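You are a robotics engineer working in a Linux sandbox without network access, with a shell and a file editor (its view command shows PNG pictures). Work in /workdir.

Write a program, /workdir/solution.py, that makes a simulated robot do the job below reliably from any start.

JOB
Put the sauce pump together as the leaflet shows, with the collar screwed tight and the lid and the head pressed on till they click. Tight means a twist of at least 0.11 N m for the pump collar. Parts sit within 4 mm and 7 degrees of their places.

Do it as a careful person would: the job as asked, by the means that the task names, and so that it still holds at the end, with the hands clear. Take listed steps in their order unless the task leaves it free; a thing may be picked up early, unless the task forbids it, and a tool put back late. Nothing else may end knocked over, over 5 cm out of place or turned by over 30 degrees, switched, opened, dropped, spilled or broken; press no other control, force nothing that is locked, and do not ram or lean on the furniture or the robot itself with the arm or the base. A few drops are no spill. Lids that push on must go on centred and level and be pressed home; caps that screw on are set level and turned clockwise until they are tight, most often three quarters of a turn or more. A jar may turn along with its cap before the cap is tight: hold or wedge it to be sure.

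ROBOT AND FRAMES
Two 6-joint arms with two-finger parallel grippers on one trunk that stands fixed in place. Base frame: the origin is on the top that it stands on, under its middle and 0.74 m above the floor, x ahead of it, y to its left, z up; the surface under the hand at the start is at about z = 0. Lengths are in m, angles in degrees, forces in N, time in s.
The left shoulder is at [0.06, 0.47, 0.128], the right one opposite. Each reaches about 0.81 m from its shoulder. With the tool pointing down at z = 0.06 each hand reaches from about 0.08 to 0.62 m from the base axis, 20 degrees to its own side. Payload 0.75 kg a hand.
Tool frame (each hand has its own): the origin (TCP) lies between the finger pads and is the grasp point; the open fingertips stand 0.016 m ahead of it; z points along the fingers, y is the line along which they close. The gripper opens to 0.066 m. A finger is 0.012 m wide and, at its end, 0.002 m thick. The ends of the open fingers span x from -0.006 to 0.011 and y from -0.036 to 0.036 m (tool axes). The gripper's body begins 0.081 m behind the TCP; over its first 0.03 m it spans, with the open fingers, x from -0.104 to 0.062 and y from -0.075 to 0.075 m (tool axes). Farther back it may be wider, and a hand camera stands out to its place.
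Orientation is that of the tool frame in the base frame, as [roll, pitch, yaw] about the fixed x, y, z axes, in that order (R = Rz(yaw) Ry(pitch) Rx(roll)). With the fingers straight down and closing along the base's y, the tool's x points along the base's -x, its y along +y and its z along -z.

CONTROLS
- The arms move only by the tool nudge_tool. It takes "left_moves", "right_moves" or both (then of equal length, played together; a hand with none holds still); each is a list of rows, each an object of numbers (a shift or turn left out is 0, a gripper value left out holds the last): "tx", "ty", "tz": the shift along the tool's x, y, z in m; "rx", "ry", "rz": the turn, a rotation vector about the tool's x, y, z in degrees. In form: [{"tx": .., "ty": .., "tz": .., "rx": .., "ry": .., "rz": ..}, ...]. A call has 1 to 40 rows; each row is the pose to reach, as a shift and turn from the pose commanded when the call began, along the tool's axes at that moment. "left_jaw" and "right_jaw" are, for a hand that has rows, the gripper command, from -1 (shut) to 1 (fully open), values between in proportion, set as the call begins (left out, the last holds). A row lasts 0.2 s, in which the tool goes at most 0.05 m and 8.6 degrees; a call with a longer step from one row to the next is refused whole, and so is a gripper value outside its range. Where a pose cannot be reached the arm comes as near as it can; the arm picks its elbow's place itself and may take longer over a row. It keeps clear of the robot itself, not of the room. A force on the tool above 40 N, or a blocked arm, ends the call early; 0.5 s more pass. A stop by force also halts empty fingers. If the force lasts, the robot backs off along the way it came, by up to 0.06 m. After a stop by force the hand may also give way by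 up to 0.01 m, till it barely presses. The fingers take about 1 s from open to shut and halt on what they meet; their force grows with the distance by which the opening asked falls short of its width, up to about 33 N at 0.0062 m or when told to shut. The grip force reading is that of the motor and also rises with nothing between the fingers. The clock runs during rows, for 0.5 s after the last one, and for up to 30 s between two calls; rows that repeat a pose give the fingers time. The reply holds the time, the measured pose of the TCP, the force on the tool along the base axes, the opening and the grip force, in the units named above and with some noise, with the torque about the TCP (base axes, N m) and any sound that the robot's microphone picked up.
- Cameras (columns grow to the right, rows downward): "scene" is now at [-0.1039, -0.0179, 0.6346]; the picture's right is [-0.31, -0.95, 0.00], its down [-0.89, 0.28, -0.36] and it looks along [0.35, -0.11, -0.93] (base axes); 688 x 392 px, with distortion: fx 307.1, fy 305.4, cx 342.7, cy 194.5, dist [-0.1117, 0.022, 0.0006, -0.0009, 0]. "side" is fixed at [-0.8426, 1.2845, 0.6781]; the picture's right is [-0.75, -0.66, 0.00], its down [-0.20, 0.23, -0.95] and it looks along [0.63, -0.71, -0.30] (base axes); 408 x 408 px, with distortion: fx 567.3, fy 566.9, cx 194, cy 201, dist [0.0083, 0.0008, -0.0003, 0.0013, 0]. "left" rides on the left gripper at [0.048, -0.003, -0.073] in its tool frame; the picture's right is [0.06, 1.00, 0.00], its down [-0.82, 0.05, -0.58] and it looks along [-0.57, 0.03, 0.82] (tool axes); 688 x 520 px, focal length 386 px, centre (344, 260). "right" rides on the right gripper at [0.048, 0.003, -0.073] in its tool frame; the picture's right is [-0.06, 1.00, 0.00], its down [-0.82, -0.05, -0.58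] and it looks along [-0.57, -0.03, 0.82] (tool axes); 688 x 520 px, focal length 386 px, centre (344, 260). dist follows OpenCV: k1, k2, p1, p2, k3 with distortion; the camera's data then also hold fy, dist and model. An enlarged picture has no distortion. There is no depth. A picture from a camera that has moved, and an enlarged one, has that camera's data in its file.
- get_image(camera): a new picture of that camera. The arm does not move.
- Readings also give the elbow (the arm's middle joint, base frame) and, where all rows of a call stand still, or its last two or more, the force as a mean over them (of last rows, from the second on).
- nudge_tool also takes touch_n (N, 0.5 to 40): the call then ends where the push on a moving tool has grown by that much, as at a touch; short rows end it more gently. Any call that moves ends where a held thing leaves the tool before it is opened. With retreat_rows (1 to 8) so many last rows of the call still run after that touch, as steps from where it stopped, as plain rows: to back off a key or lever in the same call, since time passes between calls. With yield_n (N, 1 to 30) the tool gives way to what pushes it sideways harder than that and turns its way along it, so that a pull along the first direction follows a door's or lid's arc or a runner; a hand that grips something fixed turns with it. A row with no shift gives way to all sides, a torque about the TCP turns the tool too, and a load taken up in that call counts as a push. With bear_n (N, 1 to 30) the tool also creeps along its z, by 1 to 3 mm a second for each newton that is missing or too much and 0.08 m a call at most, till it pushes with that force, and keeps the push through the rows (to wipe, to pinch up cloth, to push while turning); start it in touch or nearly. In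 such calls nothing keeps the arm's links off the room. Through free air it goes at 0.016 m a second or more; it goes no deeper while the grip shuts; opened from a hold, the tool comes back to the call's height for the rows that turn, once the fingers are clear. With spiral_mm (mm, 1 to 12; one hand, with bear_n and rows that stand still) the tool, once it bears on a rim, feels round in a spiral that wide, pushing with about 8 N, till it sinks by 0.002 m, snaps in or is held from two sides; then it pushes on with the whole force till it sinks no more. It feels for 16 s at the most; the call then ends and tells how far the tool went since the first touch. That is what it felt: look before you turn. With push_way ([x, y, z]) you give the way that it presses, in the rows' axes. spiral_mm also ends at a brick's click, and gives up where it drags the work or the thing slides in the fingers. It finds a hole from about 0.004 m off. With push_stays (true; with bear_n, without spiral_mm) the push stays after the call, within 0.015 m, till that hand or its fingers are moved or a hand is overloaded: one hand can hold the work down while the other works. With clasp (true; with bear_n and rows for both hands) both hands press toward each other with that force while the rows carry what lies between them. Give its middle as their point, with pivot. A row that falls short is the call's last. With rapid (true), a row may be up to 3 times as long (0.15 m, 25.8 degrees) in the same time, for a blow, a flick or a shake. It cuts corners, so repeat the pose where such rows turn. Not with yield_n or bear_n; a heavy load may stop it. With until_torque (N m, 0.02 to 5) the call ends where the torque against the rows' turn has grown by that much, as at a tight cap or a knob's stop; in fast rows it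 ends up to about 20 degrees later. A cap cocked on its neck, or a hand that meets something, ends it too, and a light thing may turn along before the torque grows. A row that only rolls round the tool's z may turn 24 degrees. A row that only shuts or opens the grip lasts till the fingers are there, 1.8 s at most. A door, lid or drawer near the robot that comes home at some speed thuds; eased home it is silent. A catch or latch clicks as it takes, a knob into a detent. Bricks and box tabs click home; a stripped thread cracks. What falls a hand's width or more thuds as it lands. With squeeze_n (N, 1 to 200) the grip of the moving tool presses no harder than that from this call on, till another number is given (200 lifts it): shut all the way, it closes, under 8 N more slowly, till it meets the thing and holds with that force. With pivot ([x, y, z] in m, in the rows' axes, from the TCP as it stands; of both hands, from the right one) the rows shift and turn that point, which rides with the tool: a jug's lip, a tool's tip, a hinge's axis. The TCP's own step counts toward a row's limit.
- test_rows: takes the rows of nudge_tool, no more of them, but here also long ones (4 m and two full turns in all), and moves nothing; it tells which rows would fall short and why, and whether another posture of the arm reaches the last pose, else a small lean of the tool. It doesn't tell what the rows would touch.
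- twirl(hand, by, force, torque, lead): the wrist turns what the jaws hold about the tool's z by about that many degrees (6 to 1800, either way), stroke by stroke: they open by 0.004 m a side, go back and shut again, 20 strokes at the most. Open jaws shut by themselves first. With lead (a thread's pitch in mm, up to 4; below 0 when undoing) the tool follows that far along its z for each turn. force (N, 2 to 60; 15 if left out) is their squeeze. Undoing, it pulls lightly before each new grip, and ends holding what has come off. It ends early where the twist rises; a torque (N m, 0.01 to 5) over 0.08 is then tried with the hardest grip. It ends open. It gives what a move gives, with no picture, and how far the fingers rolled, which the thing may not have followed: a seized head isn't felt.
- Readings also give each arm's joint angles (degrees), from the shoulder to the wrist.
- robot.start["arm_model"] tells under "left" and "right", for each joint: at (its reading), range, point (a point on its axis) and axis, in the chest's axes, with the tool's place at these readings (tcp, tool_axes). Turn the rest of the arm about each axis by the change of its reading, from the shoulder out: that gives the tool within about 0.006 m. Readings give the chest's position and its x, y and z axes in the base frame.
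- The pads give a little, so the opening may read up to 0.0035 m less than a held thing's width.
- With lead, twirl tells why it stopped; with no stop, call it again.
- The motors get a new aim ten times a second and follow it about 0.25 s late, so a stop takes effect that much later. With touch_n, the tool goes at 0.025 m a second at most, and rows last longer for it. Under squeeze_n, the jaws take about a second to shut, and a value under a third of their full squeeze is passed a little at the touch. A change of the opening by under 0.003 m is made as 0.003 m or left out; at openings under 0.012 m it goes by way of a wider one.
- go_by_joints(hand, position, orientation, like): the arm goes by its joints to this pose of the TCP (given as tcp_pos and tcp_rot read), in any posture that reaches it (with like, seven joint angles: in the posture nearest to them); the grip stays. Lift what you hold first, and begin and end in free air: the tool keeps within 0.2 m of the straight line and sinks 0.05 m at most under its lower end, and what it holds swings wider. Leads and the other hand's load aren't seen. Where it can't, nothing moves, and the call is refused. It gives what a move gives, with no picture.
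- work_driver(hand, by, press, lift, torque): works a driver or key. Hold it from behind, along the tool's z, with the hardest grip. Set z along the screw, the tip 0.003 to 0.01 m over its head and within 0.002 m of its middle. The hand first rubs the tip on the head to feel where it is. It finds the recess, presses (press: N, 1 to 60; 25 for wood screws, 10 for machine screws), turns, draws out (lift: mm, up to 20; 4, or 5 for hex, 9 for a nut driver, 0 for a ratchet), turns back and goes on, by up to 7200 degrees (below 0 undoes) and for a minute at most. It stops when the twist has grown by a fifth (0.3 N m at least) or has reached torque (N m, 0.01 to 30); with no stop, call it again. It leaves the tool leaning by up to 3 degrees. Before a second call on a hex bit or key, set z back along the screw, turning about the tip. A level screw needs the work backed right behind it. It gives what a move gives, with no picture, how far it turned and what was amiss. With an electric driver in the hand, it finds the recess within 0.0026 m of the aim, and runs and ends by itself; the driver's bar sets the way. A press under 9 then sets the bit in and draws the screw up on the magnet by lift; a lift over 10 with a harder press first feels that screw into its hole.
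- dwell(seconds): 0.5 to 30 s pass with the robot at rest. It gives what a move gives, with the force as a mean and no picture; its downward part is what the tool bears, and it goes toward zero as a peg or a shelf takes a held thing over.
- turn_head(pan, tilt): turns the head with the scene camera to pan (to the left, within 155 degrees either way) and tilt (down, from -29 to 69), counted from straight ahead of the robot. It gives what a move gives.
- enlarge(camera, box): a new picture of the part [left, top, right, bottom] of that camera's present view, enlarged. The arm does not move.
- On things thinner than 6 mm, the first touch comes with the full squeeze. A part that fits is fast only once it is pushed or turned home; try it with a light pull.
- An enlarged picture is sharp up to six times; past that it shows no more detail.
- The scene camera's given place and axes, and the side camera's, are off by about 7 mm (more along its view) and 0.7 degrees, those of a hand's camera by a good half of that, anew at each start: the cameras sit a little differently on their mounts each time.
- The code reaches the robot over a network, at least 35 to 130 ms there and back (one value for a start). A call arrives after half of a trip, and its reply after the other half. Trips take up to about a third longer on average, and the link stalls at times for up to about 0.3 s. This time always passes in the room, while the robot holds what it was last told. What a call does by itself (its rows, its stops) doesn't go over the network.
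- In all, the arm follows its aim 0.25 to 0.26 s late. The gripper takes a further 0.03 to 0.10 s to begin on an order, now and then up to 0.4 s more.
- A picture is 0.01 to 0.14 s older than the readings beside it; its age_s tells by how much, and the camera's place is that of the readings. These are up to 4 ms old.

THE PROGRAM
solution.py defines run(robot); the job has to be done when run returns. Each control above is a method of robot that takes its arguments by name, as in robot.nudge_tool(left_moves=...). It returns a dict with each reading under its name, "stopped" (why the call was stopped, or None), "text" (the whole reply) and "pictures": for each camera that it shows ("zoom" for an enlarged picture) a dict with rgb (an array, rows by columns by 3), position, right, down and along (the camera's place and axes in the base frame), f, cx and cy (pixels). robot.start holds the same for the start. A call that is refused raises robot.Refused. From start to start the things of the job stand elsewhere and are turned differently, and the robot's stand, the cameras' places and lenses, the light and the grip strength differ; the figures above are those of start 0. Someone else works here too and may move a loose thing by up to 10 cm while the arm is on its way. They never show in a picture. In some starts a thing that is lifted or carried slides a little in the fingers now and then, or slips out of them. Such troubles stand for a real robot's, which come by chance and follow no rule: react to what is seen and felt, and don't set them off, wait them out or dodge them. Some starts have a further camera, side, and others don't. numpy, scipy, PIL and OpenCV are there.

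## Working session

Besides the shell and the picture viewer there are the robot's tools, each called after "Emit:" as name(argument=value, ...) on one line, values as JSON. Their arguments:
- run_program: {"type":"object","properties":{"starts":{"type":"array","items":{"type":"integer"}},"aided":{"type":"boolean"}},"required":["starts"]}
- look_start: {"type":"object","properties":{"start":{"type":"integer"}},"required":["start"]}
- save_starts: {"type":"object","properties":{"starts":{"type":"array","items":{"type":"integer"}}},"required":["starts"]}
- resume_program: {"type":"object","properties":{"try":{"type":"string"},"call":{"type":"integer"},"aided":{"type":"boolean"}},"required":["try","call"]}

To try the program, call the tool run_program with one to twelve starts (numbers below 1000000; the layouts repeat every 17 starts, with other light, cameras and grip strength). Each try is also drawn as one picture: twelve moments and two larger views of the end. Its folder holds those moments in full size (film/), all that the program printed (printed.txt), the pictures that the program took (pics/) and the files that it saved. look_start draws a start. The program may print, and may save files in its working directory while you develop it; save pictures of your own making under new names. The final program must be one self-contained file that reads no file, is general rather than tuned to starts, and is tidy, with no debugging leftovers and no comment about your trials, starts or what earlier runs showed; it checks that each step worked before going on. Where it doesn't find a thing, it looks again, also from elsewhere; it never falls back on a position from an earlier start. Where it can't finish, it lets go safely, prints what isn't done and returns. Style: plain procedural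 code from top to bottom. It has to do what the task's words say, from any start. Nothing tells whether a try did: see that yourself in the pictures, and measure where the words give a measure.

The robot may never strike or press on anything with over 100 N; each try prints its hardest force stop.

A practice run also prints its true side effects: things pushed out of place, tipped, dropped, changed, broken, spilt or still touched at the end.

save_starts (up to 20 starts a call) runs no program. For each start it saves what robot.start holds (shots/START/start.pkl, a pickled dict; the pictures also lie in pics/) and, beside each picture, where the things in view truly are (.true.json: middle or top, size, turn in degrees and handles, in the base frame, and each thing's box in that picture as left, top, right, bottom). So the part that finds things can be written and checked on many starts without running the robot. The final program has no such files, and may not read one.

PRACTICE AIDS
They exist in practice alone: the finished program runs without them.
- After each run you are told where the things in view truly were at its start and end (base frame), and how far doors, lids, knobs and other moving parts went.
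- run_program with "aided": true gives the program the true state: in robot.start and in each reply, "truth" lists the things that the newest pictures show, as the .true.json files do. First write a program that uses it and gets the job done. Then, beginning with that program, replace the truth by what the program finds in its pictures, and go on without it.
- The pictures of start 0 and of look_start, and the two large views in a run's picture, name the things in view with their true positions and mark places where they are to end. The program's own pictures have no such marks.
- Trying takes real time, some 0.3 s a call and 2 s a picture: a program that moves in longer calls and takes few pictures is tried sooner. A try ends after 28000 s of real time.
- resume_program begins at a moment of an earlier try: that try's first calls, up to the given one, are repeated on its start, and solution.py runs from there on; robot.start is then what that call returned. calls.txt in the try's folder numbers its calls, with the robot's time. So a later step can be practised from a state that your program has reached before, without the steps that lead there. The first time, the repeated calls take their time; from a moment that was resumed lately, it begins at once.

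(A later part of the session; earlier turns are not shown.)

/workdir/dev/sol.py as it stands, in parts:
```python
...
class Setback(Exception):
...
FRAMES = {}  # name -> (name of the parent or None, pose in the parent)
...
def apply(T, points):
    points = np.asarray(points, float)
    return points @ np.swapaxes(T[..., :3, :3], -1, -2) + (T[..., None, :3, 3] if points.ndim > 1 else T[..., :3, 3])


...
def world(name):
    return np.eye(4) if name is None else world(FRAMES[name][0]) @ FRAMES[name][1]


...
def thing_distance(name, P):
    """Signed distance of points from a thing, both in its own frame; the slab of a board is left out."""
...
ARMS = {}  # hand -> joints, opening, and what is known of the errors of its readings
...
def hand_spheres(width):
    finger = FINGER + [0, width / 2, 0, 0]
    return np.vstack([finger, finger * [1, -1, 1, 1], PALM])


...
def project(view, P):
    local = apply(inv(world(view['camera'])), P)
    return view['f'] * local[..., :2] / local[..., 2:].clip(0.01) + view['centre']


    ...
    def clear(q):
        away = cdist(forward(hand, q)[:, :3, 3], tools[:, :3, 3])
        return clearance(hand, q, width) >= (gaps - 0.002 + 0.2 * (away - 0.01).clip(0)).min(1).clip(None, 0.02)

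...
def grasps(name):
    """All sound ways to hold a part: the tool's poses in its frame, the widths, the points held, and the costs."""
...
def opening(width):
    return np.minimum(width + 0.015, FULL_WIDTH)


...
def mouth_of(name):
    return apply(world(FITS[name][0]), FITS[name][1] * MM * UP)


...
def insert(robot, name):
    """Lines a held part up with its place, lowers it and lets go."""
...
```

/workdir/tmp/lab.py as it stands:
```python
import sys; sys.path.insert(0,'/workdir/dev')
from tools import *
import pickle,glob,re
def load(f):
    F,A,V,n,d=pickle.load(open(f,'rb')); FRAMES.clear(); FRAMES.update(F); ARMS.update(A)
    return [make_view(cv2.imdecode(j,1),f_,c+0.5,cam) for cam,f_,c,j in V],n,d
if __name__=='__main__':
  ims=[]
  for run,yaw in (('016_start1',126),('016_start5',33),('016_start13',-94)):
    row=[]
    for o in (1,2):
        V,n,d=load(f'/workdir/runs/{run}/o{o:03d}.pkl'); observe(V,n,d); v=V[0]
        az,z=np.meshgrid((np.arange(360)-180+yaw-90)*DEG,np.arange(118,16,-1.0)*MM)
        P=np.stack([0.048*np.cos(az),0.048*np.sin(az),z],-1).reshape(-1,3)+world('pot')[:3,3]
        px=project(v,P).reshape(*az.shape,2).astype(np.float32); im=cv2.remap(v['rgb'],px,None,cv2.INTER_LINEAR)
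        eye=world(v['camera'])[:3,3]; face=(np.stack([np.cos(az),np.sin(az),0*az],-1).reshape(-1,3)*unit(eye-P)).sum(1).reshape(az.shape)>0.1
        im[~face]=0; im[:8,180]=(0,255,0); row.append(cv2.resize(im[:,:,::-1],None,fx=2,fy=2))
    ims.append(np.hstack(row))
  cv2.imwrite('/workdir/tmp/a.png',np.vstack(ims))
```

```bash
cd /workdir; ls runs/020_start0 | grep -v -E '^[ost][0-9]+\.' ; dev/lg 020_start2 300 352 'choose_grasp|jaws' 220 | tail -22; echo; dev/lg 020_start7 255 300 'choose_grasp|jaws' 220 | head -40
```

```text
calls.txt
film
film.png
log.txt
pics
printed.txt
solution.py
c334 close_on right spring 8571
c337 settle right [-2. 1.3 -12.1] 1.0 -> [0.9 -0.7 -0.3] 0.6 in 2
c338 settle right [1.7 -0.6 -36.3] 0.6 -> [-0.3 -0.9 -0. ] 0.8 in 1
c339 obs 47 spring [76 51] pot [0 0] | spring [0.4 -0.6 0.3] 30.2 | right [0.6 -0.1 0.7] 0.0 err [0.5 -2.4 0.8]
c341 TEXT nudge_tool ["right hand out of reach, approached as far as the arm can: row 11 (row 11: the arm would meet the robot's body; short by 0.001 m and 3.0 degrees)"] None
c342 TEXT nudge_tool ["right hand out of reach, approached as far as the arm can: row 5 (row 5: the arm would meet the robot's body; short by 0.002 m and 3.0 degrees)"] None
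c342 recover
c344 install spring
c344 survey
c344 recover
c346 install spring
c346 survey
c346 recover
c348 install spring
c348 survey
c348 recover
c350 install spring
c350 survey
c350 recover
c352 install spring
c352 survey
c352 recover

c255 TEXT nudge_tool ['stops so far: 3, the hardest at 55 N'] None
c255 drive right n1 push 0 want [272. -221.5 228.6] short [0.1 2.1 -1.2] F [-0.4, 0.6, -4.5] w 44.7 q [25. -22. 100. 0. 100. 0.]
c264 fetch spring
c265 TEXT nudge_tool ['stops so far: 3, the hardest at 55 N'] None
c265 drive right n1 push 0 want [-273.6 226. -227. ] short [0.8 -5.3 -2.1] F [0.3, 1.8, 4.5] w 44.7 q [99. 5. 117. 1. 61. -65.]
c266 obs 36 spring [51] pot [0] | spring [1.6 -0.2 -0. ] 120.4 | right [-1.8 0.8 -0.5] 0.1 err [-1.2 0.7 0.5]
c266 close_on right spring 6906
c267 TEXT nudge_tool ['stops so far: 3, the hardest at 55 N'] None
c268 TEXT nudge_tool ['stops so far: 3, the hardest at 55 N'] None
c268 settle right [4.4 -6.6 -9.5] 0.6 -> [0.1 -0. -0.8] 0.6 in 1
c269 TEXT nudge_tool ['stops so far: 3, the hardest at 55 N'] None
c269 settle right [0. -1.5 -36.8] 0.6 -> [1. 0.5 0.4] 0.8 in 1
c270 obs 37 spring [48 48] pot [0 0] | spring [-0.1 0.1 0. ] 29.6 | right [-0. -0.3 -0. ] 0.1 err [-1.3 0.8 0.5]
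c271 TEXT nudge_tool ["right hand out of reach, approached as far as the arm can: row 16 (row 16: the arm would meet the robot's body; short by 0.001 m and 5.0 degrees)", 'stops so far: 3, the hardest at 55 N'] None
c272 TEXT nudge_tool ["right hand out of reach, approached as far as the arm can: row 5 (row 5: the arm would meet the robot's body; short by 0.003 m and 3.0 degrees)", 'stops so far: 3, the hardest at 55 N'] None
c273 TEXT nudge_tool ["right hand out of reach, approached as far as the arm can: row 1 (row 1: the arm would meet the robot's body; short by 0.015 m and 4.0 degrees)", 'stops so far: 3, the hardest at 55 N'] None
c274 TEXT nudge_tool ["right hand out of reach, approached as far as the arm can: row 1 (row 1: the arm would meet the robot's body; short by 0.015 m and 4.0 degrees)", 'stops so far: 3, the hardest at 55 N'] None
c275 TEXT nudge_tool ["right hand out of reach, approached as far as the arm can: row 1 (row 1: the arm would meet the robot's body; short by 0.014 m and 4.0 degrees)", 'stops so far: 3, the hardest at 55 N'] None
c276 TEXT nudge_tool ["right hand out of reach, approached as far as the arm can: row 1 (row 1: the arm would meet the robot's body; short by 0.014 m and 4.0 degrees)", 'stops so far: 3, the hardest at 55 N'] None
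c277 TEXT nudge_tool ["right hand out of reach, approached as far as the arm can: row 1 (row 1: the arm would meet the robot's body; short by 0.015 m and 4.0 degrees)", 'stops so far: 3, the hardest at 55 N'] None
c278 TEXT nudge_tool ["right hand out of reach, approached as far as the arm can: row 1 (row 1: the arm would meet the robot's body; short by 0.014 m and 4.0 degrees)", 'stops so far: 3, the hardest at 55 N'] None
c279 TEXT nudge_tool ["right hand out of reach, approached as far as the arm can: row 1 (row 1: the arm would meet the robot's body; short by 0.014 m and 4.0 degrees)", 'stops so far: 3, the hardest at 55 N'] None
c279 settle right [0.9 0.8 0.4] 29.2 -> [-1.3 0.7 -2.9] 6.8 in 9
c280 TEXT nudge_tool ['stops so far: 3, the hardest at 55 N'] None
c280 lift spring
c281 TEXT nudge_tool ["right hand out of reach, approached as far as the arm can: row 1 (row 1: the arm would meet the robot's body; short by 0.018 m and 6.0 degrees)", 'stops so far: 3, the hardest at 55 N'] None
c282 TEXT nudge_tool ["right hand out of reach, approached as far as the arm can: row 1 (row 1: the arm would meet the robot's body; short by 0.021 m and 6.0 degrees)", 'stops so far: 3, the hardest at 55 N'] None
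c283 TEXT nudge_tool ["right hand out of reach, approached as far as the arm can: row 1 (row 1: the arm would meet the robot's body; short by 0.02 m and 6.0 degrees)", 'stops so far: 3, the hardest at 55 N'] None
c284 TEXT nudge_tool ["right hand out of reach, approached as far as the arm can: row 1 (row 1: the arm would meet the robot's body; short by 0.018 m and 6.0 degrees)", 'stops so far: 3, the hardest at 55 N'] None
c285 TEXT nudge_tool ["right hand out of reach, approached as far as the arm can: row 1 (row 1: the arm would meet the robot's body; short by 0.019 m and 6.0 degrees)", 'stops so far: 3, the hardest at 55 N'] None
c286 TEXT nudge_tool ["right hand out of reach, approached as far as the arm can: row 1 (row 1: the arm would meet the robot's body; short by 0.019 m and 6.0 degrees)", 'stops so far: 3, the hardest at 55 N'] None
c287 TEXT nudge_tool ["right hand out of reach, approached as far as the arm can: row 1 (row 1: the arm would meet the robot's body; short by 0.018 m and 6.0 degrees)", 'stops so far: 3, the hardest at 55 N'] None
c288 TEXT nudge_tool ["right hand out of reach, approached as far as the arm can: row 1 (row 1: the arm would meet the robot's body; short by 0.02 m and 6.0 degrees)", 'stops so far: 3, the hardest at 55 N'] None
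c289 TEXT nudge_tool ["right hand out of reach, approached as far as the arm can: row 1 (row 1: the arm would meet the robot's body; short by 0.019 m and 6.0 degrees)", 'stops so far: 3, the hardest at 55 N'] None
c289 settle right [0. 0. 56.2] 0.0 -> [-0. 0.5 56.3] 0.2 in 9
c290 obs 38 spring [46] pot [0] | spring [-1. -0.4 0.3] 1.8 err [-1.4 0.6 -0.6]
c290 insert spring
c291 TEXT nudge_tool ["right hand out of reach, approached as far as the arm can: row 1 (row 1: the arm would meet the robot's body; short by 0.013 m and 5.0 degrees)", 'stops so far: 3, the hardest at 55 N'] None
c292 TEXT nudge_tool ['stops so far: 3, the hardest at 55 N'] None
c292 drive right n3 push 0 want [271.3 -48.6 232.9] short [274.7 -35. 223.9] F [0.6, -4.8, -1.6] w 19.7 q [19. -7. 134. 97. 81. 54.]
```

```bash
cd /workdir; cat dev/x4.py | head -40; python3 - <<'E'
import sys,pickle; sys.path.insert(0,'tmp'); sys.path.insert(0,'dev')
from tools import *
for r,n in ((0,48),(2,47),(7,37)):
    F,A,V,nm,d=pickle.load(open(f'runs/020_start{r}/o{n:03d}.pkl','rb')); FRAMES.clear(); FRAMES.update(F); ARMS.update(A)
    print(r, np.round(world('spring')[:3,3],3), np.round(world('spring')[:3,2],2), 'tool',np.round(world('right')[:3,3],3), np.round(world('right')[:3,:3].T,2).tolist(), np.degrees(A['right']['q']).round())
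E
```

```text
def experiment(robot):
    F,A,V,n,d=pickle.load(open('/workdir/runs/016_start13/o060.pkl','rb')); FRAMES.update(F); ARMS.update(A)
    for c in ('scene','left','right'):
        v=view_of(robot.get_image(camera=c)['pictures'][c],c+' camera'); LENSES[c]={k:v[k] for k in ('camera','f','centre','size')}
    note(robot.dwell(seconds=0.5)); hand='right'; arm=ARMS[hand]
    place=apply(world('collar'),22*MM*UP)
    def obs():
        observe([look(robot,hand),look(robot,'scene',place,0.1)],'collar',{'collar':((0.5,0.5,2),(1,1,0))}); _log('collar z',world('collar')[2,3]*1000)
    obs()
    a=np.arange(-165,166,15); Q=np.tile(arm['q'],(len(a),1)); Q[:,5]=a*DEG
    gap=clearance(hand,Q,0.06,family('pot')); _log('q',arm['q']/DEG,'gap',gap*1000)
    def centre():
        z=world(hand)[:3,0]*[1,1,0]
        tool=pose(apply(world('lid'),60*MM*UP),spin(2,np.arctan2(-z[1],-z[0]))@spin(1,np.pi)); settle(robot,hand,tool,0*UP,tolerances(UP,0.9,2.5,1.5))
    def roll(deg,step=8,say=True):
        n=int(abs(deg)/step)+1; c=arm['q']+arm['lead']
        r=send(robot,hand,c+np.linspace(0,deg*DEG,n+1)[1:,None]*np.eye(6)[5]); t=_S['truth']
        if say: _log('   q6 %.1f lag %.2f'%(arm['q'][5]/DEG,arm['lead'][5]/DEG),'M',r[hand+'_moment'],'F',r[hand+'_ft_force'],'z %.1f'%(world(hand)[2,3]*1000),'collar',t['collar']['centre'][2],t['collar']['yaw'],'lid',t['lid']['yaw'],'pot',t['pot']['yaw'])
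        return abs(r[hand+'_moment'][2])
    for stroke in range(10):
        roll(-70-arm['q'][5]/DEG,say=False); obs(); centre()
        set_jaws(robot,hand,0,squeeze_n=200)
        drive(robot,hand,[arm['q']],push=7,free=False)
        m=0
        for i in range(10):
            m=roll(14,say=i in (0,9))
            if m>0.21: break
        if m>0.21:
            for i in range(25):
                if roll(2)>0.9: break
            break
        drive(robot,hand,[arm['q']],free=False)
        set_jaws(robot,hand,0.06)
    set_jaws(robot,hand,0.06)
    obs()
0 [ 0.05 -0.26  0.01] [ 1.    0.04 -0.01] tool [ 0.11 -0.26  0.02] [[0.97, 0.04, 0.26], [0.04, -1.0, -0.0], [0.26, 0.01, -0.97]] [ 90. -11. 148. -22.  44. -76.]
2 [ 0.22 -0.38  0.01] [-0.04  1.    0.  ] tool [ 0.22 -0.38  0.02] [[-0.03, 1.0, 0.0], [1.0, 0.03, 0.02], [0.02, 0.0, -1.0]] [ 31. -19. 153.  -0.  45. 119.]
7 [ 0.02 -0.14  0.01] [-0.96  0.29 -0.01] tool [ 0.01 -0.14  0.02] [[0.96, -0.28, 0.01], [-0.28, -0.96, 0.05], [-0.0, -0.05, -1.0]] [ 99.  10. 121.   1.  52. -65.]
```

View /workdir/start0/pics/000_side.png

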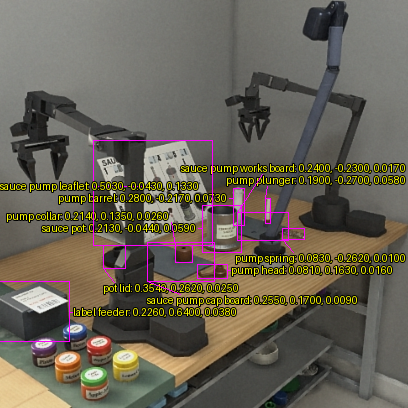

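```bash
cd /workdir; for s in 4 11 14 10 2 0 3; do echo == $s; grep -E "SETBACK|TEXT.*(stop|left the)" runs/020_start$s/log.txt | grep -v "stops so far[^']*'\] None" | sed -E 's/^ *[0-9]+\/ *[0-9]+ //; s/ +/ /g' | cut -c1-150 | awk '{k=$0; sub(/^c[0-9]+ /,"",k); if (k!=p) print; p=k}' | head -12; done
```

```text
== 4
c109 !! SETBACK there is no clear way for the left arm
c224 !! SETBACK the spring is not where it was
c246 TEXT nudge_tool ['the right forearm leant on something, up to 5 N', 'stops so far: 1, the hardest at 40 N', 'stopped in row 2 (right hand): the f
c246 !! SETBACK the right arm was stopped: stopped in row 2 (right hand): the force on the tool passed its limit at 40 N (the readings are from after 
c275 !! SETBACK the right arm cannot reach its aim
c374 !! SETBACK the plunger does not sit in its place
c393 !! SETBACK no grasp of the plunger is within reach
== 11
c209 TEXT nudge_tool ['stops so far: 1, the hardest at 40 N', 'stopped in row 7 (right hand): the force on the tool passed its limit at 40 N (the read
c209 !! SETBACK the right arm was stopped: stopped in row 7 (right hand): the force on the tool passed its limit at 40 N (the readings are from after 
c327 !! SETBACK the plunger does not sit in its place
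c352 !! SETBACK there is no clear way for the left arm
c444 !! SETBACK the plunger is not where it was
c467 !! SETBACK there is no clear way for the left arm
== 14
c282 !! SETBACK the plunger does not sit in its place
c301 !! SETBACK no grasp of the plunger is within reach
== 10
c209 !! SETBACK the right arm cannot reach its aim
c481 TEXT nudge_tool ['stopped in row 5 (right hand): the torque grew by the amount asked; the commanded pose is now the measured one'] stopped in row
c582 !! SETBACK the head does not sit in its place
== 2
c62 !! SETBACK the lid does not go in
c78 !! SETBACK the pot is not where it was
c105 TEXT nudge_tool ['heard: thud', 'stopped in row 8 (left hand): the held thing left the tool; the commanded pose is now the measured one'] stopped
c105 !! SETBACK the left arm was stopped: stopped in row 8 (left hand): the held thing left the tool; the commanded pose is now the measured one
c250 !! SETBACK the ball is not where it was
== 0
c97 TEXT nudge_tool ['stopped in row 7 (right hand): the held thing left the tool; the commanded pose is now the measured one'] stopped in row 7 (righ
c97 !! SETBACK the right arm was stopped: stopped in row 7 (right hand): the held thing left the tool; the commanded pose is now the measured one
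== 3
c167 TEXT nudge_tool ['stops so far: 1, the hardest at 40 N', 'stopped in row 4 (right hand): the force on the tool passed its limit at 40 N (the read
c167 !! SETBACK the right arm was stopped: stopped in row 4 (right hand): the force on the tool passed its limit at 40 N (the readings are from after 
c187 TEXT nudge_tool ['stops so far: 2, the hardest at 40 N', 'stopped in row 4 (right hand): the force on the tool passed its limit at 40 N (the read
c187 !! SETBACK the right arm was stopped: stopped in row 4 (right hand): the force on the tool passed its limit at 40 N (the readings are from after 
c207 TEXT nudge_tool ['stops so far: 3, the hardest at 40 N', 'stopped in row 5 (right hand): the force on the tool passed its limit at 40 N (the read
c207 !! SETBACK the right arm was stopped: stopped in row 5 (right hand): the force on the tool passed its limit at 40 N (the readings are from after 
c229 TEXT nudge_tool ['stops so far: 4, the hardest at 40 N', 'stopped in row 4 (right hand): the force on the tool passed its limit at 40 N (the read
c229 !! SETBACK the right arm was stopped: stopped in row 4 (right hand): the force on the tool passed its limit at 40 N (the readings are from after 
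c255 TEXT nudge_tool ['stops so far: 5, the hardest at 40 N', 'stopped in row 4 (right hand): the force on the tool passed its limit at 40 N (the read
c255 !! SETBACK the right arm was stopped: stopped in row 4 (right hand): the force on the tool passed its limit at 40 N (the readings are from after 
c278 TEXT nudge_tool ['stops so far: 6, the hardest at 40 N', 'stopped in row 4 (right hand): the force on the tool passed its limit at 40 N (the read
c278 !! SETBACK the right arm was stopped: stopped in row 4 (right hand): the force on the tool passed its limit at 40 N (the readings are from after 
```

```bash
cd /workdir; dev/lg 020_start2 36 106 'choose_grasp' 190; echo; dev/lg 020_start0 84 98 'choose_grasp' 190
```

```text
c36 settle left [-0.1 -0.6 -37.7] 1.0 -> [0.3 0.8 1.5] 0.8 in 3
c37 obs 4 lid [85 59] pot [0 0] | lid [-0. 0.1 0.1] 0.1 | left [0.6 0.3 0.1] 0.4 err [0.3 0.1 0.5]
c37 settle left [-0.3 0.6 1.5] 0.5 -> [-0.3 0.6 1.5] 0.5 in 0
c38 jaws {'left_jaw': -1.0, 'squeeze_n': 200} 0.0378 0.066
c38 lift lid
c39 settle left [0. 0. 46.9] 0.0 -> [0.3 -0.7 1.8] 0.1 in 1
c40 obs 5 lid [59] pot [45] | lid [-0.8 1.3 -0.1] 0.3 | left [-0.3 0.2 -0.4] 0.1 | pot [0.1 0.1 0. ] 0.0 err [0.6 0.3 -0.4]
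c40 insert lid
c41 drive left n2 push 0 want [-121.6 -160.4 89.4] short [0.4 1. -4.7] F [-3.2, 16.5, -5.9] w 37.8 q [-77. 37. 44. 0. 99. 148.]
c42 drive right n1 push 0 want [-86.3 221.4 -116.8] short [1.7 -0.2 0.4] F [1.6, 0.0, 4.0] w 66.0 q [46. -19. 139. 72. 43. -100.]
c42 line_up lid (left,scene,right)
c45 obs 6 lid [51 64 59] pot [0 68 63] | lid [-2.2 3.8 -4.1] 1.8 | left [-1.6 3.4 -0.1] 0.6 | right [2.1 3.2 1.9] 0.7 | pot [-0.4 -0.5 0. ] 0.0 err [-0.2 -0.1 0.6]
c48 settle left [3. -3.3 -13.6] 1.9 -> [0.9 -0.9 2. ] 0.4 in 3
c51 obs 7 lid [51 75 62] pot [0 73 62] | lid [-0.2 0.2 0.7] 0.5 | left [-0.1 0.3 0.7] 0.5 | right [-0.2 -0.7 0.3] 0.3 | pot [-0.1 0.1 0. ] 0.0 err [-0.6 -0.1 0.7]
c57 settle left [1. -1.1 -5.7] 0.8 -> [-0.2 0.2 1.9] 0.7 in 6
c60 obs 8 lid [51 74 66] pot [63 74 91] | lid [-0. 0. 0.2] 0.1 | left [-0.1 0.1 0.2] 0.2 | right [0.1 -0. 0.1] 0.2 | pot [-0.1 0.1 0. ] 0.0 err [-0.4 -0.6 0.4]
c60 sink lid 0.007
c62 !! SETBACK the lid does not go in
c62 recover
c63 lift lid
c64 settle left [0. 0. 21.] 0.0 -> [0.1 0.8 0.9] 0.2 in 1
c64 install lid
c64 survey
c65 drive left n1 push 0 want [105.6 419.2 114.6] short [0.5 -2.5 -4.4] F [4.7, -3.0, 4.0] w 37.8 q [-25. -22. 100. 0. 100. 0.]
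c66 drive right n1 push 0 want [87.8 -222. 113. ] short [1.2 0.2 1.6] F [1.3, -0.1, -5.2] w 66.0 q [25. -22. 100. 0. 100. 0.]
c75 insert lid
c76 drive left n1 push 0 want [-104.4 -419.8 -113.6] short [0.3 3.1 6. ] F [-3.3, 16.7, -5.9] w 37.8 q [-78. 38. 42. 1. 98. 147.]
c76 line_up lid (left,scene)
c78 obs 9 lid [51 64] pot [0 77] | lid [-0.3 -0.1 1.5] 0.8 | left [-0.1 -0.1 1.5] 0.8 | pot [-0.2 -0.1 0. ] 0.0 err [-0.5 -0.8 0.4]
c78 !! SETBACK the pot is not where it was
c78 recover
c79 lift lid
c79 install lid
c79 survey
c80 drive left n1 push 0 want [105.3 420.7 113.8] short [-0.7 -2.2 -6.1] F [4.8, -3.1, 3.8] w 37.8 q [-25. -22. 100. 0. 100. 0.]
c89 insert lid
c90 drive left n1 push 0 want [-105.7 -419. -115.5] short [2.4 0. 8.6] F [-3.4, 15.7, -6.8] w 37.8 q [-78. 38. 42. 1. 99. 147.]
c90 line_up lid (left,scene)
c92 obs 10 lid [55 72] pot [0 74] | lid [-0.7 0.5 -4.5] 0.8 | left [-0.4 0.6 1.2] 0.4 | pot [0. -0.2 0. ] 0.0 err [-0.4 -1. 0.7]
c92 !! SETBACK the pot is not where it was
c92 recover
c93 lift lid
c94 settle left [0. 0. 10.4] 0.0 -> [2.6 0.7 -0.4] 0.7 in 1
c94 install lid
c94 survey
c95 drive left n1 push 0 want [110.5 417.6 106. ] short [-3.2 -1.6 -0.2] F [5.1, -2.4, 5.1] w 37.8 q [-25. -22. 100. 0. 100. 0.]
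c104 insert lid
c105 TEXT nudge_tool ['heard: thud', 'stopped in row 8 (left hand): the held thing left the tool
c105 !! SETBACK the left arm was stopped: stopped in row 8 (left hand): the held thing left the tool
c105 recover
c106 install lid
c106 survey

c88 find ball False 0.13 true [0.237, -0.319, 0.007] 0
c88 saved 13
c88 fetch barrel
c89 drive right n1 push 0 want [-1.5 143.5 -92.9] short [-3.1 -1.2 -2.7] F [0.9, 0.0, 4.6] w 65.9 q [49. -15. 114. -1. 65. 5.]
c90 obs 14 barrel [67] pot [71] | barrel [-0.5 0.3 0.9] 1.1 | right [1.1 2. 0.9] 0.5 | pot [0.3 0.6 0. ] 0.0 err [1.1 -0.4 1. ]
c90 close_on right barrel 89
c91 jaws {'right_jaw': 0.33} 0.047 0.044
c92 settle right [-1.1 0.1 -9.8] 0.7 -> [1.1 -1.3 1.2] 0.3 in 1
c94 settle right [7.2 4.9 -33.7] 0.3 -> [-0.2 0.9 1.4] 0.6 in 2
c95 obs 15 barrel [79 56] pot [73 69] | barrel [-0.1 -0.3 0.8] 0.3 | right [-0.4 0.3 1.2] 0.2 | pot [-0.1 0.2 0. ] 0.0 err [1.2 -0.9 1.8]
c95 settle right [-0.2 0.2 1.1] 0.7 -> [-0.2 0.2 1.1] 0.7 in 0
c96 jaws {'right_jaw': -1.0, 'squeeze_n': 200} 0.047 0.0275
c96 lift barrel
c97 TEXT nudge_tool ['stopped in row 7 (right hand): the held thing left the tool
c97 !! SETBACK the right arm was stopped: stopped in row 7 (right hand): the held thing left the tool
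c97 recover
c98 install barrel
c98 survey
```

```bash
cd /workdir; dev/lg 020_start4 95 112 'choose_grasp|jaws' 170; echo; dev/lg 020_start4 366 375 'choose_grasp|jaws' 170; echo; dev/lg 020_start11 320 328 'choose_grasp|jaws' 170; echo;  dev/lg 020_start14 275 283 'choose_grasp|jaws' 170; echo; dev/lg 020_start10 574 583 'choose_grasp|jaws' 170
```

```text
c95 obs 13 barrel [67 73] pot [0 62] | barrel [1. 0.2 1.7] 5.0 | left [3.3 -2.6 3.3] 2.6 | right [0.1 3.7 -0.2] 0.4 | pot [-1. -1.3 0. ] 0.0 err [0.8 2.4 1. ]
c96 drive left n1 push 0 want [-1.6 -32.9 8.7] short [1.1 -1.1 2.2] F [-4.4, 3.7, 3.4] w 46.7 q [-38. 26. 123. -140. 89. -53.]
c98 obs 14 barrel [70 71] pot [0 61] | barrel [-0.2 0.1 -0.2] 0.1 | left [1. -0.2 0.1] 0.2 | right [-0.1 0.2 -0.2] 0.1 | pot [0.1 0. 0. ] 0.0 err [0.6 2.8 0.9]
c98 close_on left barrel 44
c100 settle left [-0.1 -8. 4.7] 0.8 -> [-1. -0.4 2.2] 0.6 in 1
c102 settle left [3.9 -32.9 15.9] 0.6 -> [-0.5 0.1 -1.2] 0.2 in 2
c104 obs 15 barrel [70 69 64] pot [0 0 64] | barrel [-0.1 -0.8 -0.4] 0.3 | left [-0.5 -0.1 -0.7] 0.2 | right [-0. -0.6 -0.1] 0.1 | pot [0.1 0.9 0. ] 0.0 err [0.6 0.9 0.6]
c104 settle left [-0.1 -0.6 -0.5] 0.4 -> [-0.1 -0.6 -0.5] 0.4 in 0
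c108 drive right n1 push 0 want [-69.5 -356.6 68. ] short [4. 1.8 -3.7] F [5.1, 2.7, 4.8] w 33.9 q [25. -22. 100. 0. 100. 0.]
c109 obs 16 barrel [61] pot [62] | barrel [0.3 -0.4 0.3] 1.0 | left [-0. -0.1 -0.6] 0.2 | pot [0.1 0.3 0. ] 0.0 err [0.1 1.1 0.9]
c109 !! SETBACK there is no clear way for the left arm
c109 recover
c110 lift barrel
c110 install barrel
c110 survey
c111 drive right n1 push 0 want [4.1 2.9 -3.3] short [0.3 1.1 2.4] F [-3.5, -3.4, -2.7] w 33.9 q [25. -22. 100. 0. 100. 0.]
c112 drive left n2 push 0 want [-78.5 328.8 83.8] short [3.8 -2.5 -2. ] F [0.7, -2.0, -3.5] w 27.8 q [-25. -22. 100. 0. 100. 0.]

c366 TEXT nudge_tool ['stops so far: 1, the hardest at 40 N'] None
c369 obs 59 plunger [63 65 63] pot [86 71 70] | plunger [0. -0.3 0.1] 0.1 | left [0.2 -0. -0. ] 0.0 | right [0. -0.2 0.3] 0.1 | pot [-0.1 -0. 0. ] 0.0 err [-1.4 0.7 2.3]
c369 sink plunger 0.033
c370 TEXT nudge_tool ['stops so far: 1, the hardest at 40 N'] None
c371 truth plunger [0.263, -0.003, 0.176] yaw 77.0 tilt 0
c371 TEXT nudge_tool ['stops so far: 1, the hardest at 40 N'] None
c372 TEXT nudge_tool ['stops so far: 1, the hardest at 40 N'] None
c372 is_seated plunger
c374 obs 60 plunger [24 60] pot [58 78] | plunger [-1. 1.4 0.8] 1.1 | right [-0.4 2.4 1.9] 1.1 | pot [-0.3 0.4 0. ] 0.0 err [-2. 2. 3.2]
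c374 -> is_seated False cpu 2.1
c374 !! SETBACK the plunger does not sit in its place
c374 recover
c375 TEXT dwell ['stops so far: 1, the hardest at 40 N'] None
c375 install plunger
c375 survey

c322 obs 52 plunger [71 69 61] pot [76 76 68] | plunger [0.1 -0.1 -0.3] 0.1 | left [-0.1 0.1 0. ] 0.0 | right [0. -0.1 -0.2] 0.1 | pot [0.2 0. 0. ] 0.0 err [-0.6 -0.5 1.2
c322 sink plunger 0.033
c323 TEXT nudge_tool ['stops so far: 1, the hardest at 40 N'] None
c324 TEXT nudge_tool ['stops so far: 1, the hardest at 40 N'] None
c325 TEXT nudge_tool ['stops so far: 1, the hardest at 40 N'] None
c325 is_seated plunger
c327 obs 53 plunger [70 34] pot [68 78] | plunger [-0.5 0.6 0.7] 0.3 | right [0.1 -1.3 1. ] 0.6 | pot [0.1 0.5 0. ] 0.0 err [-0.9 -0.9 2.3]
c327 -> is_seated False cpu 2.0
c327 !! SETBACK the plunger does not sit in its place
c327 recover
c328 TEXT dwell ['stops so far: 1, the hardest at 40 N'] None
c328 install plunger
c328 survey

c277 obs 51 plunger [57 64 60] pot [84 75 74] | plunger [0.3 -0.3 -0.2] 0.2 | left [-0.1 -0.1 0.2] 0.1 | right [0.3 -0.3 -0.1] 0.2 | pot [-0.1 0. 0. ] 0.0 err [-0.2 -0.1 
c277 sink plunger 0.033
c280 is_seated plunger
c282 obs 52 plunger [0 63] pot [74 79] | plunger [0.4 0.8 1. ] 0.6 | right [-0.7 -0.7 -0.1] 0.5 | pot [0.3 0.4 0. ] 0.0 err [-0.2 -0.6 1.3]
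c282 -> is_seated False cpu 1.8
c282 !! SETBACK the plunger does not sit in its place
c282 recover
c283 install plunger
c283 survey

c574 drive right n1 push 16 want [2.5 -1.2 -0. ] short [3.8 0. 0.2] F [3.2, 5.2, 17.4] w 36.7
c575 drive right n1 push 18 want [3.8 0. 0. ] short [3.9 -1.5 0.1] F [0.6, -6.1, 17.4] w 36.7
c576 drive right n1 push 21 want [3.9 -1.5 0. ] short [5. 0.2 0.2] F [4.7, 4.5, 21.9] w 36.7
c577 TEXT nudge_tool ['heard: snap'] None
c577 drive right n1 push 24 want [5. 0.2 0. ] short [5.1 0.3 4.5] F [2.8, 1.0, 25.4] w 36.7
c579 truth head [0.216, -0.079, 0.227] yaw -17.0 tilt 1
c580 is_seated head
c582 obs 89 head [71 66] pot [59 73] | head [-3.4 0.5 -1.5] 2.0 | right [1.6 -0.3 -0.7] 0.6 | pot [-0.1 0.1 0. ] 0.0 
c582 -> is_seated False cpu 2.2
c582 !! SETBACK the head does not sit in its place
c582 recover
c583 install head
c583 is_seated head
```

```bash
cd /workdir; python3 - <<'E'
import cv2,numpy as np
ims=[cv2.imread(f'runs/020_start{r}/o{n:03d}.jpg') for r,n in ((4,60),(11,53),(14,52),(10,89))]
ims=[cv2.resize(i,None,fx=0.62,fy=0.62,interpolation=cv2.INTER_AREA) for i in ims]
cv2.imwrite('tmp/cat.jpg',np.vstack([np.hstack(ims[:2]),np.hstack(ims[2:])]))
E
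```

```text
(no output)
```

View /workdir/tmp/cat.jpg

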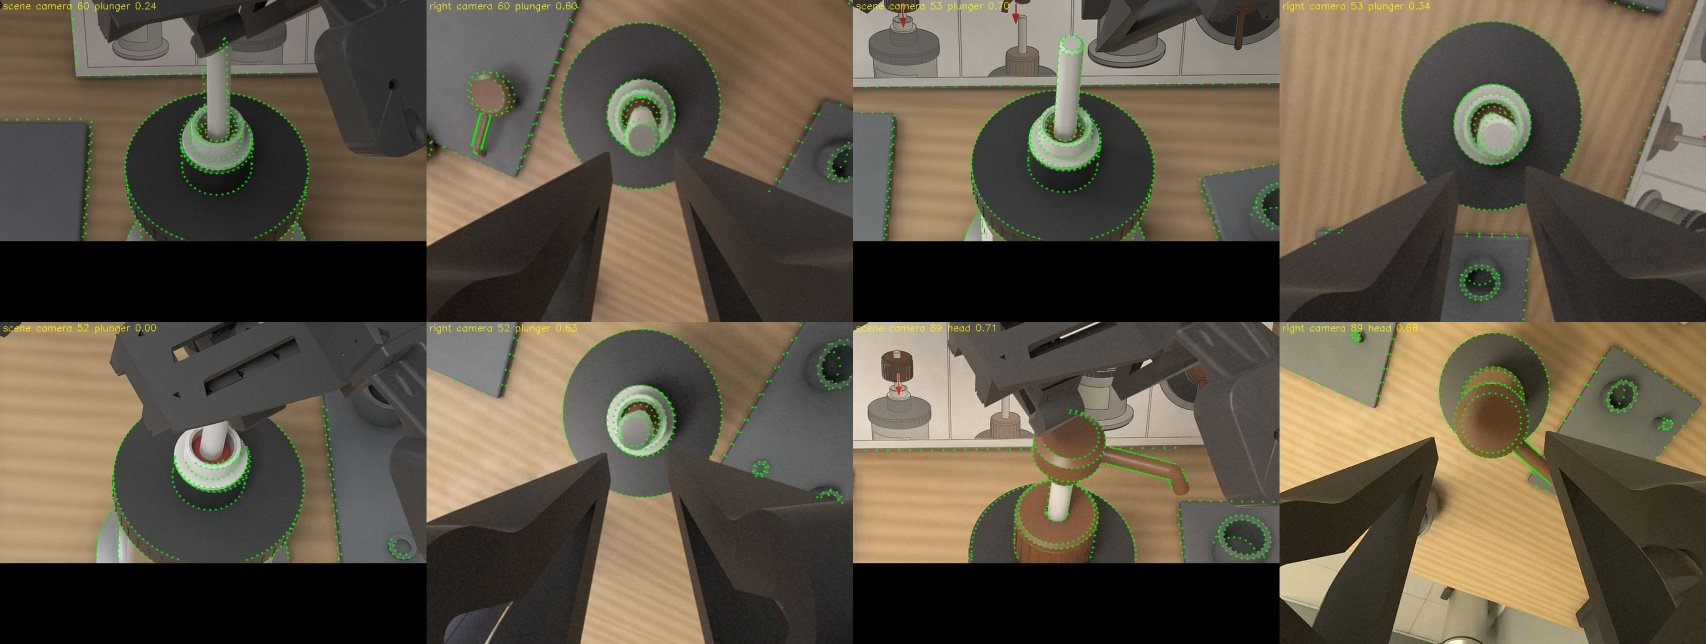

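```bash
cd /workdir; dev/lg 020_start3 155 168 'jaws' 170; dev/lg 020_start3 279 305 'jaws|stops so far|find' 150 | head -20; dev/lg 020_start11 200 210 'jaws' 150; python3 - <<'E'
import sys,pickle,re; sys.path.insert(0,'tmp'); sys.path.insert(0,'dev')
from tools import *
L=open('runs/020_start3/log.txt').read()
n=int(re.findall(r'c1[56]\d +obs (\d+) ball',L)[-1])
F,A,V,nm,d=pickle.load(open(f'runs/020_start3/o{n:03d}.pkl','rb')); FRAMES.clear(); FRAMES.update(F); ARMS.update(A)
np.set_printoptions(precision=1,suppress=True)
B=inv(world('works board')); print(n,'ball in board',(B@world('ball'))[:3,3]*1000)
g=grasps('ball'); T=B@world('ball')@g[0][429]; print(T[:3,3]*1000,T[:3,:3].T.round(2).tolist())
s=hand_spheres(opening(0.013)); P=apply(T,s[:,:3]); dd=thing_distance('works board',P)-s[:,3]; i=dd.argmin(); print(dd.min()*1000,i,s[i]*1000,P[i]*1000, (P[:,2]-s[:,3]).min()*1000)
E
```

```text
c158 fetch ball
c158 choose_grasp ball
c158 -> choose_grasp (right,429) cpu 0.7
c159 drive right n1 push 0 want [-24.2 170.3 -227.3] short [1. 0.3 3.8] F [1.5, 1.6, 3.1] w 65.9 q [54. 4. 117. 0. 59. -6.]
c160 obs 25 ball [50] pot [66] | ball [1.1 0.9 0.1] 0.0 | right [-1.6 -0.9 0.7] 0.3 | pot [-0. 1. 0.] 0.0 err [-1.1 -2.7 -0.4]
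c160 choose_grasp ball (right)
c160 -> choose_grasp (right,429) cpu 0.6
c160 close_on right ball 429
c162 settle right [5.6 2.4 -4.2] 1.0 -> [1. 0.1 0.1] 0.3 in 1
c167 TEXT nudge_tool ['stops so far: 1, the hardest at 40 N', 'stopped in row 4 (right hand): the force on the tool passed its limit at 40 N 
c167 !! SETBACK the right arm was stopped: stopped in row 4 (right hand): the force on the tool passed its limit at 40 N 
c167 recover
c168 TEXT dwell ['stops so far: 1, the hardest at 40 N'] None
c281 install ball
c281 survey
c282 drive right n1 push 0 want [17.9 -177.8 214.8] short [1.9 -0.6 -1.5] F [-1.2, 0.3, -5.8] w 37.0 q [25. -22. 100. 0. 100. 0.]
c291 fetch ball
c291 choose_grasp ball
c291 -> choose_grasp (right,429) cpu 0.6
c292 drive right n1 push 0 want [-17.3 175.5 -223. ] short [-3.9 -1.6 -1.5] F [1.1, 1.2, 4.6] w 37.0 q [54. 5. 115. 0. 60. -6.]
c293 obs 32 ball [39] pot [0] | ball [0.8 0.2 -0. ] 0.0 | right [-0.2 0.5 0.4] 0.4 err [-2.8 -1.2 0.9]
c293 choose_grasp ball (right)
c293 -> choose_grasp (right,429) cpu 0.5
c293 close_on right ball 429
c295 settle right [-2.2 -2.1 -10.4] 0.5 -> [0.6 -0.1 0.1] 0.1 in 1
c296 settle right [0.6 -0.1 -35.9] 0.1 -> [0.6 0.3 -0.3] 0.2 in 1
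c297 obs 33 ball [0 48] pot [0 0] | ball [-0.2 0.4 0.6] 0.0 | right [-0.6 0.7 0.6] 0.5 err [-3.1 -0.8 1.5]
c299 settle right [1. -0.1 -0.2] 0.5 -> [0.7 0.1 -0. ] 0.5 in 2
c300 lift ball
c301 settle right [0. 0. 45.] 0.0 -> [1.7 1.8 4.1] 0.5 in 1
c302 obs 34 ball [48] pot [28] | ball [1.2 0.6 -0.3] 0.3 | right [1.2 0.4 -0.1] 0.3 | pot [-1. -1.5 0. ] 0.0 err [-0.4 0.2 1.2]
c302 insert ball
c303 drive right n2 push 0 want [-60.4 155.7 135. ] short [0.3 0.2 3. ] F [-2.3, -10.7, -4.8] w 11.8 q [73. 9. 85. -4. 71. 14.]
c201 fetch spring
c201 choose_grasp spring
c201 -> choose_grasp (right,12136) cpu 1.3
c202 drive right n1 push 0 want [-78.9 219.2 -230.6] short [1. -1. 1.5] F [1.3, 1.6, 4.2] w 20.5 q [57. 3. 120. 18. 52. -68.]
c203 obs 32 spring [47] pot [58] | spring [-1.2 1.4 -0.3] 29.6 | right [-0.9 0.6 -1. ] 0.5 | pot [-0.1 -0.1 0. ] 0.0 err [-3.3 2.3 0.2]
c203 choose_grasp spring (right)
c203 -> choose_grasp (right,10996) cpu 1.2
c203 close_on right spring 10996
c205 settle right [-0.1 2.3 -4.7] 2.0 -> [1.6 0.3 0.9] 1.4 in 1
c206 settle right [-3.3 7.9 -33.9] 1.4 -> [0.4 -1.3 -0.5] 0.7 in 1
c207 obs 33 spring [46 41] pot [67 45] | spring [-0.1 0.3 0.5] 29.4 | right [-1.1 0.7 0. ] 0.3 | pot [-0.2 -0.1 0. ] 0.0 err [-3.3 2.6 0.6]
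c208 truth pot [0.26, -0.028, 0.06] yaw 170.0 tilt 1
c208 truth barrel [0.26, -0.027, 0.095] yaw 131.0 tilt 1
c208 truth lid [0.26, -0.027, 0.125] yaw -49.0 tilt 1
c209 TEXT nudge_tool ['stops so far: 1, the hardest at 40 N', 'stopped in row 7 (right hand): the force on the tool passed its limit at 40 N 
c209 !! SETBACK the right arm was stopped: stopped in row 7 (right hand): the force on the tool passed its limit at 40 N 
c209 recover
c210 TEXT dwell ['stops so far: 1, the hardest at 40 N'] None
25 ball in board [17.1 27.1 14.3]
[19.1 30.6 25.3] [[-0.5, -0.87, 0.01], [-0.87, 0.5, -0.01], [0.0, -0.01, -1.0]]
5.282179498528194 47 [ -3.1 -18.5 -12.    4.5] [36.6 24.2 37.4] 9.345297317187361
```

```bash
cd /workdir; python3 - <<'E'
import cv2,numpy as np
a=cv2.imread('runs/020_start3/o025.jpg'); b=cv2.imread('runs/020_start3/o033.jpg')[:,688:]
cv2.imwrite('tmp/cat.jpg',np.hstack([a,b]))
E
ls runs/020_start3/film; grep -E "^(16[0-9]) " runs/020_start3/calls.txt | tr '\n' ';'
```

```text
00_0s.png
01_38s.png
02_71s.png
03_124s.png
04_180s.png
05_256s.png
06_319s.png
07_444s.png
08_615s.png
09_822s.png
10_912s.png
11_1015s.png
160 228.9 s enlarge;161 231.2 s nudge_tool;162 232.8 s nudge_tool;163 234.6 s nudge_tool;164 236.0 s nudge_tool;165 237.4 s nudge_tool;166 239.0 s nudge_tool;167 240.6 s nudge_tool;168 242.7 s dwell;169 243.9 s nudge_tool;
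```

View /workdir/tmp/cat.jpg

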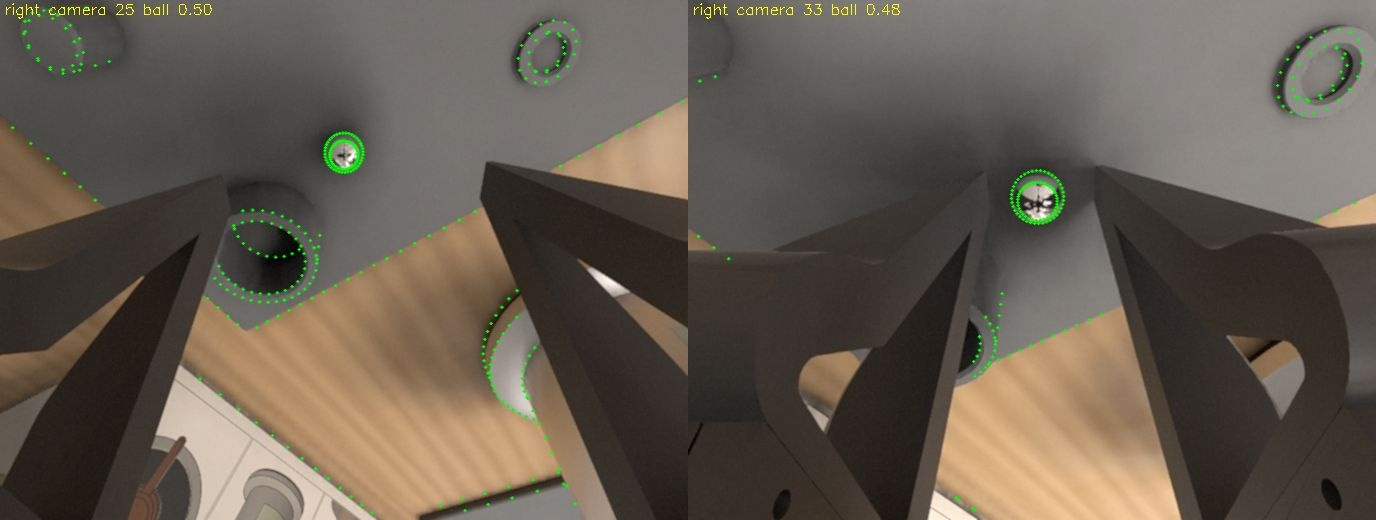

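```bash
cd /workdir; dev/lg 020_start3 160 300 'stops so far: ., the hardest at 40 N.\] None|find|choose|survey|install|recover|drive|TEXT' 140 | head -44
```

```text
c160 obs 25 ball [50] pot [66] | ball [1.1 0.9 0.1] 0.0 | right [-1.6 -0.9 0.7] 0.3 | pot [-0. 1. 0.] 0.0 err [-1.1 -2.7 -0.4]
c160 close_on right ball 429
c161 jaws {'right_jaw': -0.15} 0.0363 0.0281
c162 settle right [5.6 2.4 -4.2] 1.0 -> [1. 0.1 0.1] 0.3 in 1
c167 !! SETBACK the right arm was stopped: stopped in row 4 (right hand): the force on the tool passed its limit at 40 N 
c169 jaws {'right_jaw': 0.12} 0.0363 0.0366
c180 fetch ball
c182 obs 26 ball [45] pot [0] | ball [1. 1.7 0.2] 0.0 | right [-1. 0.2 0.8] 0.8 err [-1.6 -1.4 -0.2]
c182 close_on right ball 429
c183 jaws {'right_jaw': -0.15} 0.0363 0.0281
c184 settle right [0.5 1.1 -9.6] 0.7 -> [2.1 -0.4 0.9] 0.4 in 1
c187 !! SETBACK the right arm was stopped: stopped in row 4 (right hand): the force on the tool passed its limit at 40 N 
c189 jaws {'right_jaw': 0.12} 0.0363 0.0366
c200 fetch ball
c202 obs 27 ball [44] pot [0] | ball [0.7 1.5 0.4] 0.0 | right [-1.4 0. 1.7] 0.4 err [-1.5 -1.2 0.2]
c202 close_on right ball 429
c203 jaws {'right_jaw': -0.15} 0.0363 0.0281
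c204 settle right [0.5 -1.1 -11.3] 0.4 -> [-0. 0. 1.2] 0.3 in 1
c207 !! SETBACK the right arm was stopped: stopped in row 5 (right hand): the force on the tool passed its limit at 40 N 
c209 jaws {'right_jaw': 0.12} 0.0363 0.0366
c220 fetch ball
c222 obs 28 ball [44] pot [0] | ball [0.9 1.3 0.2] 0.0 | right [-0.9 0.5 -0.1] 0.7 err [-1.8 -0.7 0.4]
c222 close_on right ball 429
c223 jaws {'right_jaw': -0.15} 0.0363 0.0281
c224 settle right [-1.3 -2.6 -8.1] 0.3 -> [1.2 0.3 0.9] 0.1 in 1
c229 !! SETBACK the right arm was stopped: stopped in row 4 (right hand): the force on the tool passed its limit at 40 N 
c231 jaws {'right_jaw': 0.12} 0.0363 0.0366
c242 fetch ball
c244 obs 29 ball [43] pot [0] | ball [0.3 0.4 0.3] 0.0 | right [-0.1 1. 0.5] 0.2 err [-1.2 -0.9 0.7]
c244 close_on right ball 429
c245 jaws {'right_jaw': -0.15} 0.0363 0.0281
c246 settle right [-0.9 -3.1 -8.7] 0.4 -> [0.2 0. 0.6] 0.4 in 1
c247 settle right [0.2 0. -35.4] 0.4 -> [0.3 -0.2 -2.1] 0.4 in 1
c248 obs 30 ball [0 47] pot [0 0] | ball [-0.7 0.1 -0. ] 0.0 | right [-0.9 0.5 0.8] 0.6 err [-1.9 -0.8 0.7]
c255 !! SETBACK the right arm was stopped: stopped in row 4 (right hand): the force on the tool passed its limit at 40 N 
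c257 jaws {'right_jaw': 0.12} 0.0363 0.0366
c268 fetch ball
c270 obs 31 ball [43] pot [0] | ball [1.1 0.7 0.2] 0.0 | right [-0.1 0.4 0.2] 0.5 err [-1.3 -1.5 0.9]
c270 close_on right ball 429
c271 jaws {'right_jaw': -0.15} 0.0363 0.0278
c272 settle right [1. -0. -10.4] 0.6 -> [1.1 -1.1 -0.2] 0.2 in 1
c278 !! SETBACK the right arm was stopped: stopped in row 4 (right hand): the force on the tool passed its limit at 40 N 
c280 jaws {'right_jaw': 0.12} 0.0363 0.0363
c291 fetch ball
```

```bash
cd /workdir; cat > tmp/b1.py <<'E'
import sys,pickle,re,glob; sys.path.insert(0,'tmp'); sys.path.insert(0,'dev')
from lab import *
rows={}
for run in sorted(glob.glob('runs/020_*')):
    for f in sorted(glob.glob(run+'/o*.pkl')):
        F,A,V,n,d=pickle.load(open(f,'rb'))
        if n in('barrel','ball','spring') and len(V)==1 and V[0][1]>900 and d is not None:
            Vs,n,d=load(f); v=Vs[0]; m=mouth_of('ball'); c=project(v,m); e=world(v['camera'])[:3,3]-m
            r=v['f']*0.014/norm(e); M=np.array([[r/70,0,c[0]-r],[0,r/70,c[1]-r]])
            im=cv2.warpAffine(v['rgb'],M,(140,140),flags=cv2.WARP_INVERSE_MAP|cv2.INTER_LINEAR)[:,:,::-1].copy()
            im=(255*(im/255.)**0.7).astype(np.uint8)
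            cv2.putText(im,run.split('start')[1]+' %.0f'%(norm(e[:2])*1000),(1,11),0,0.4,(0,0,255)); rows.setdefault(n,[]).append(im)
W=max(len(r) for r in rows.values())
cv2.imwrite('tmp/a.png',cv2.resize(np.vstack([np.hstack(r+[0*r[0]]*(W-len(r))) for r in rows.values()]),None,fx=1.2,fy=1.2)); print({k:len(r) for k,r in rows.items()})
E
python3 tmp/b1.py
```

```text
{'barrel': 8, 'ball': 8, 'spring': 5}
```

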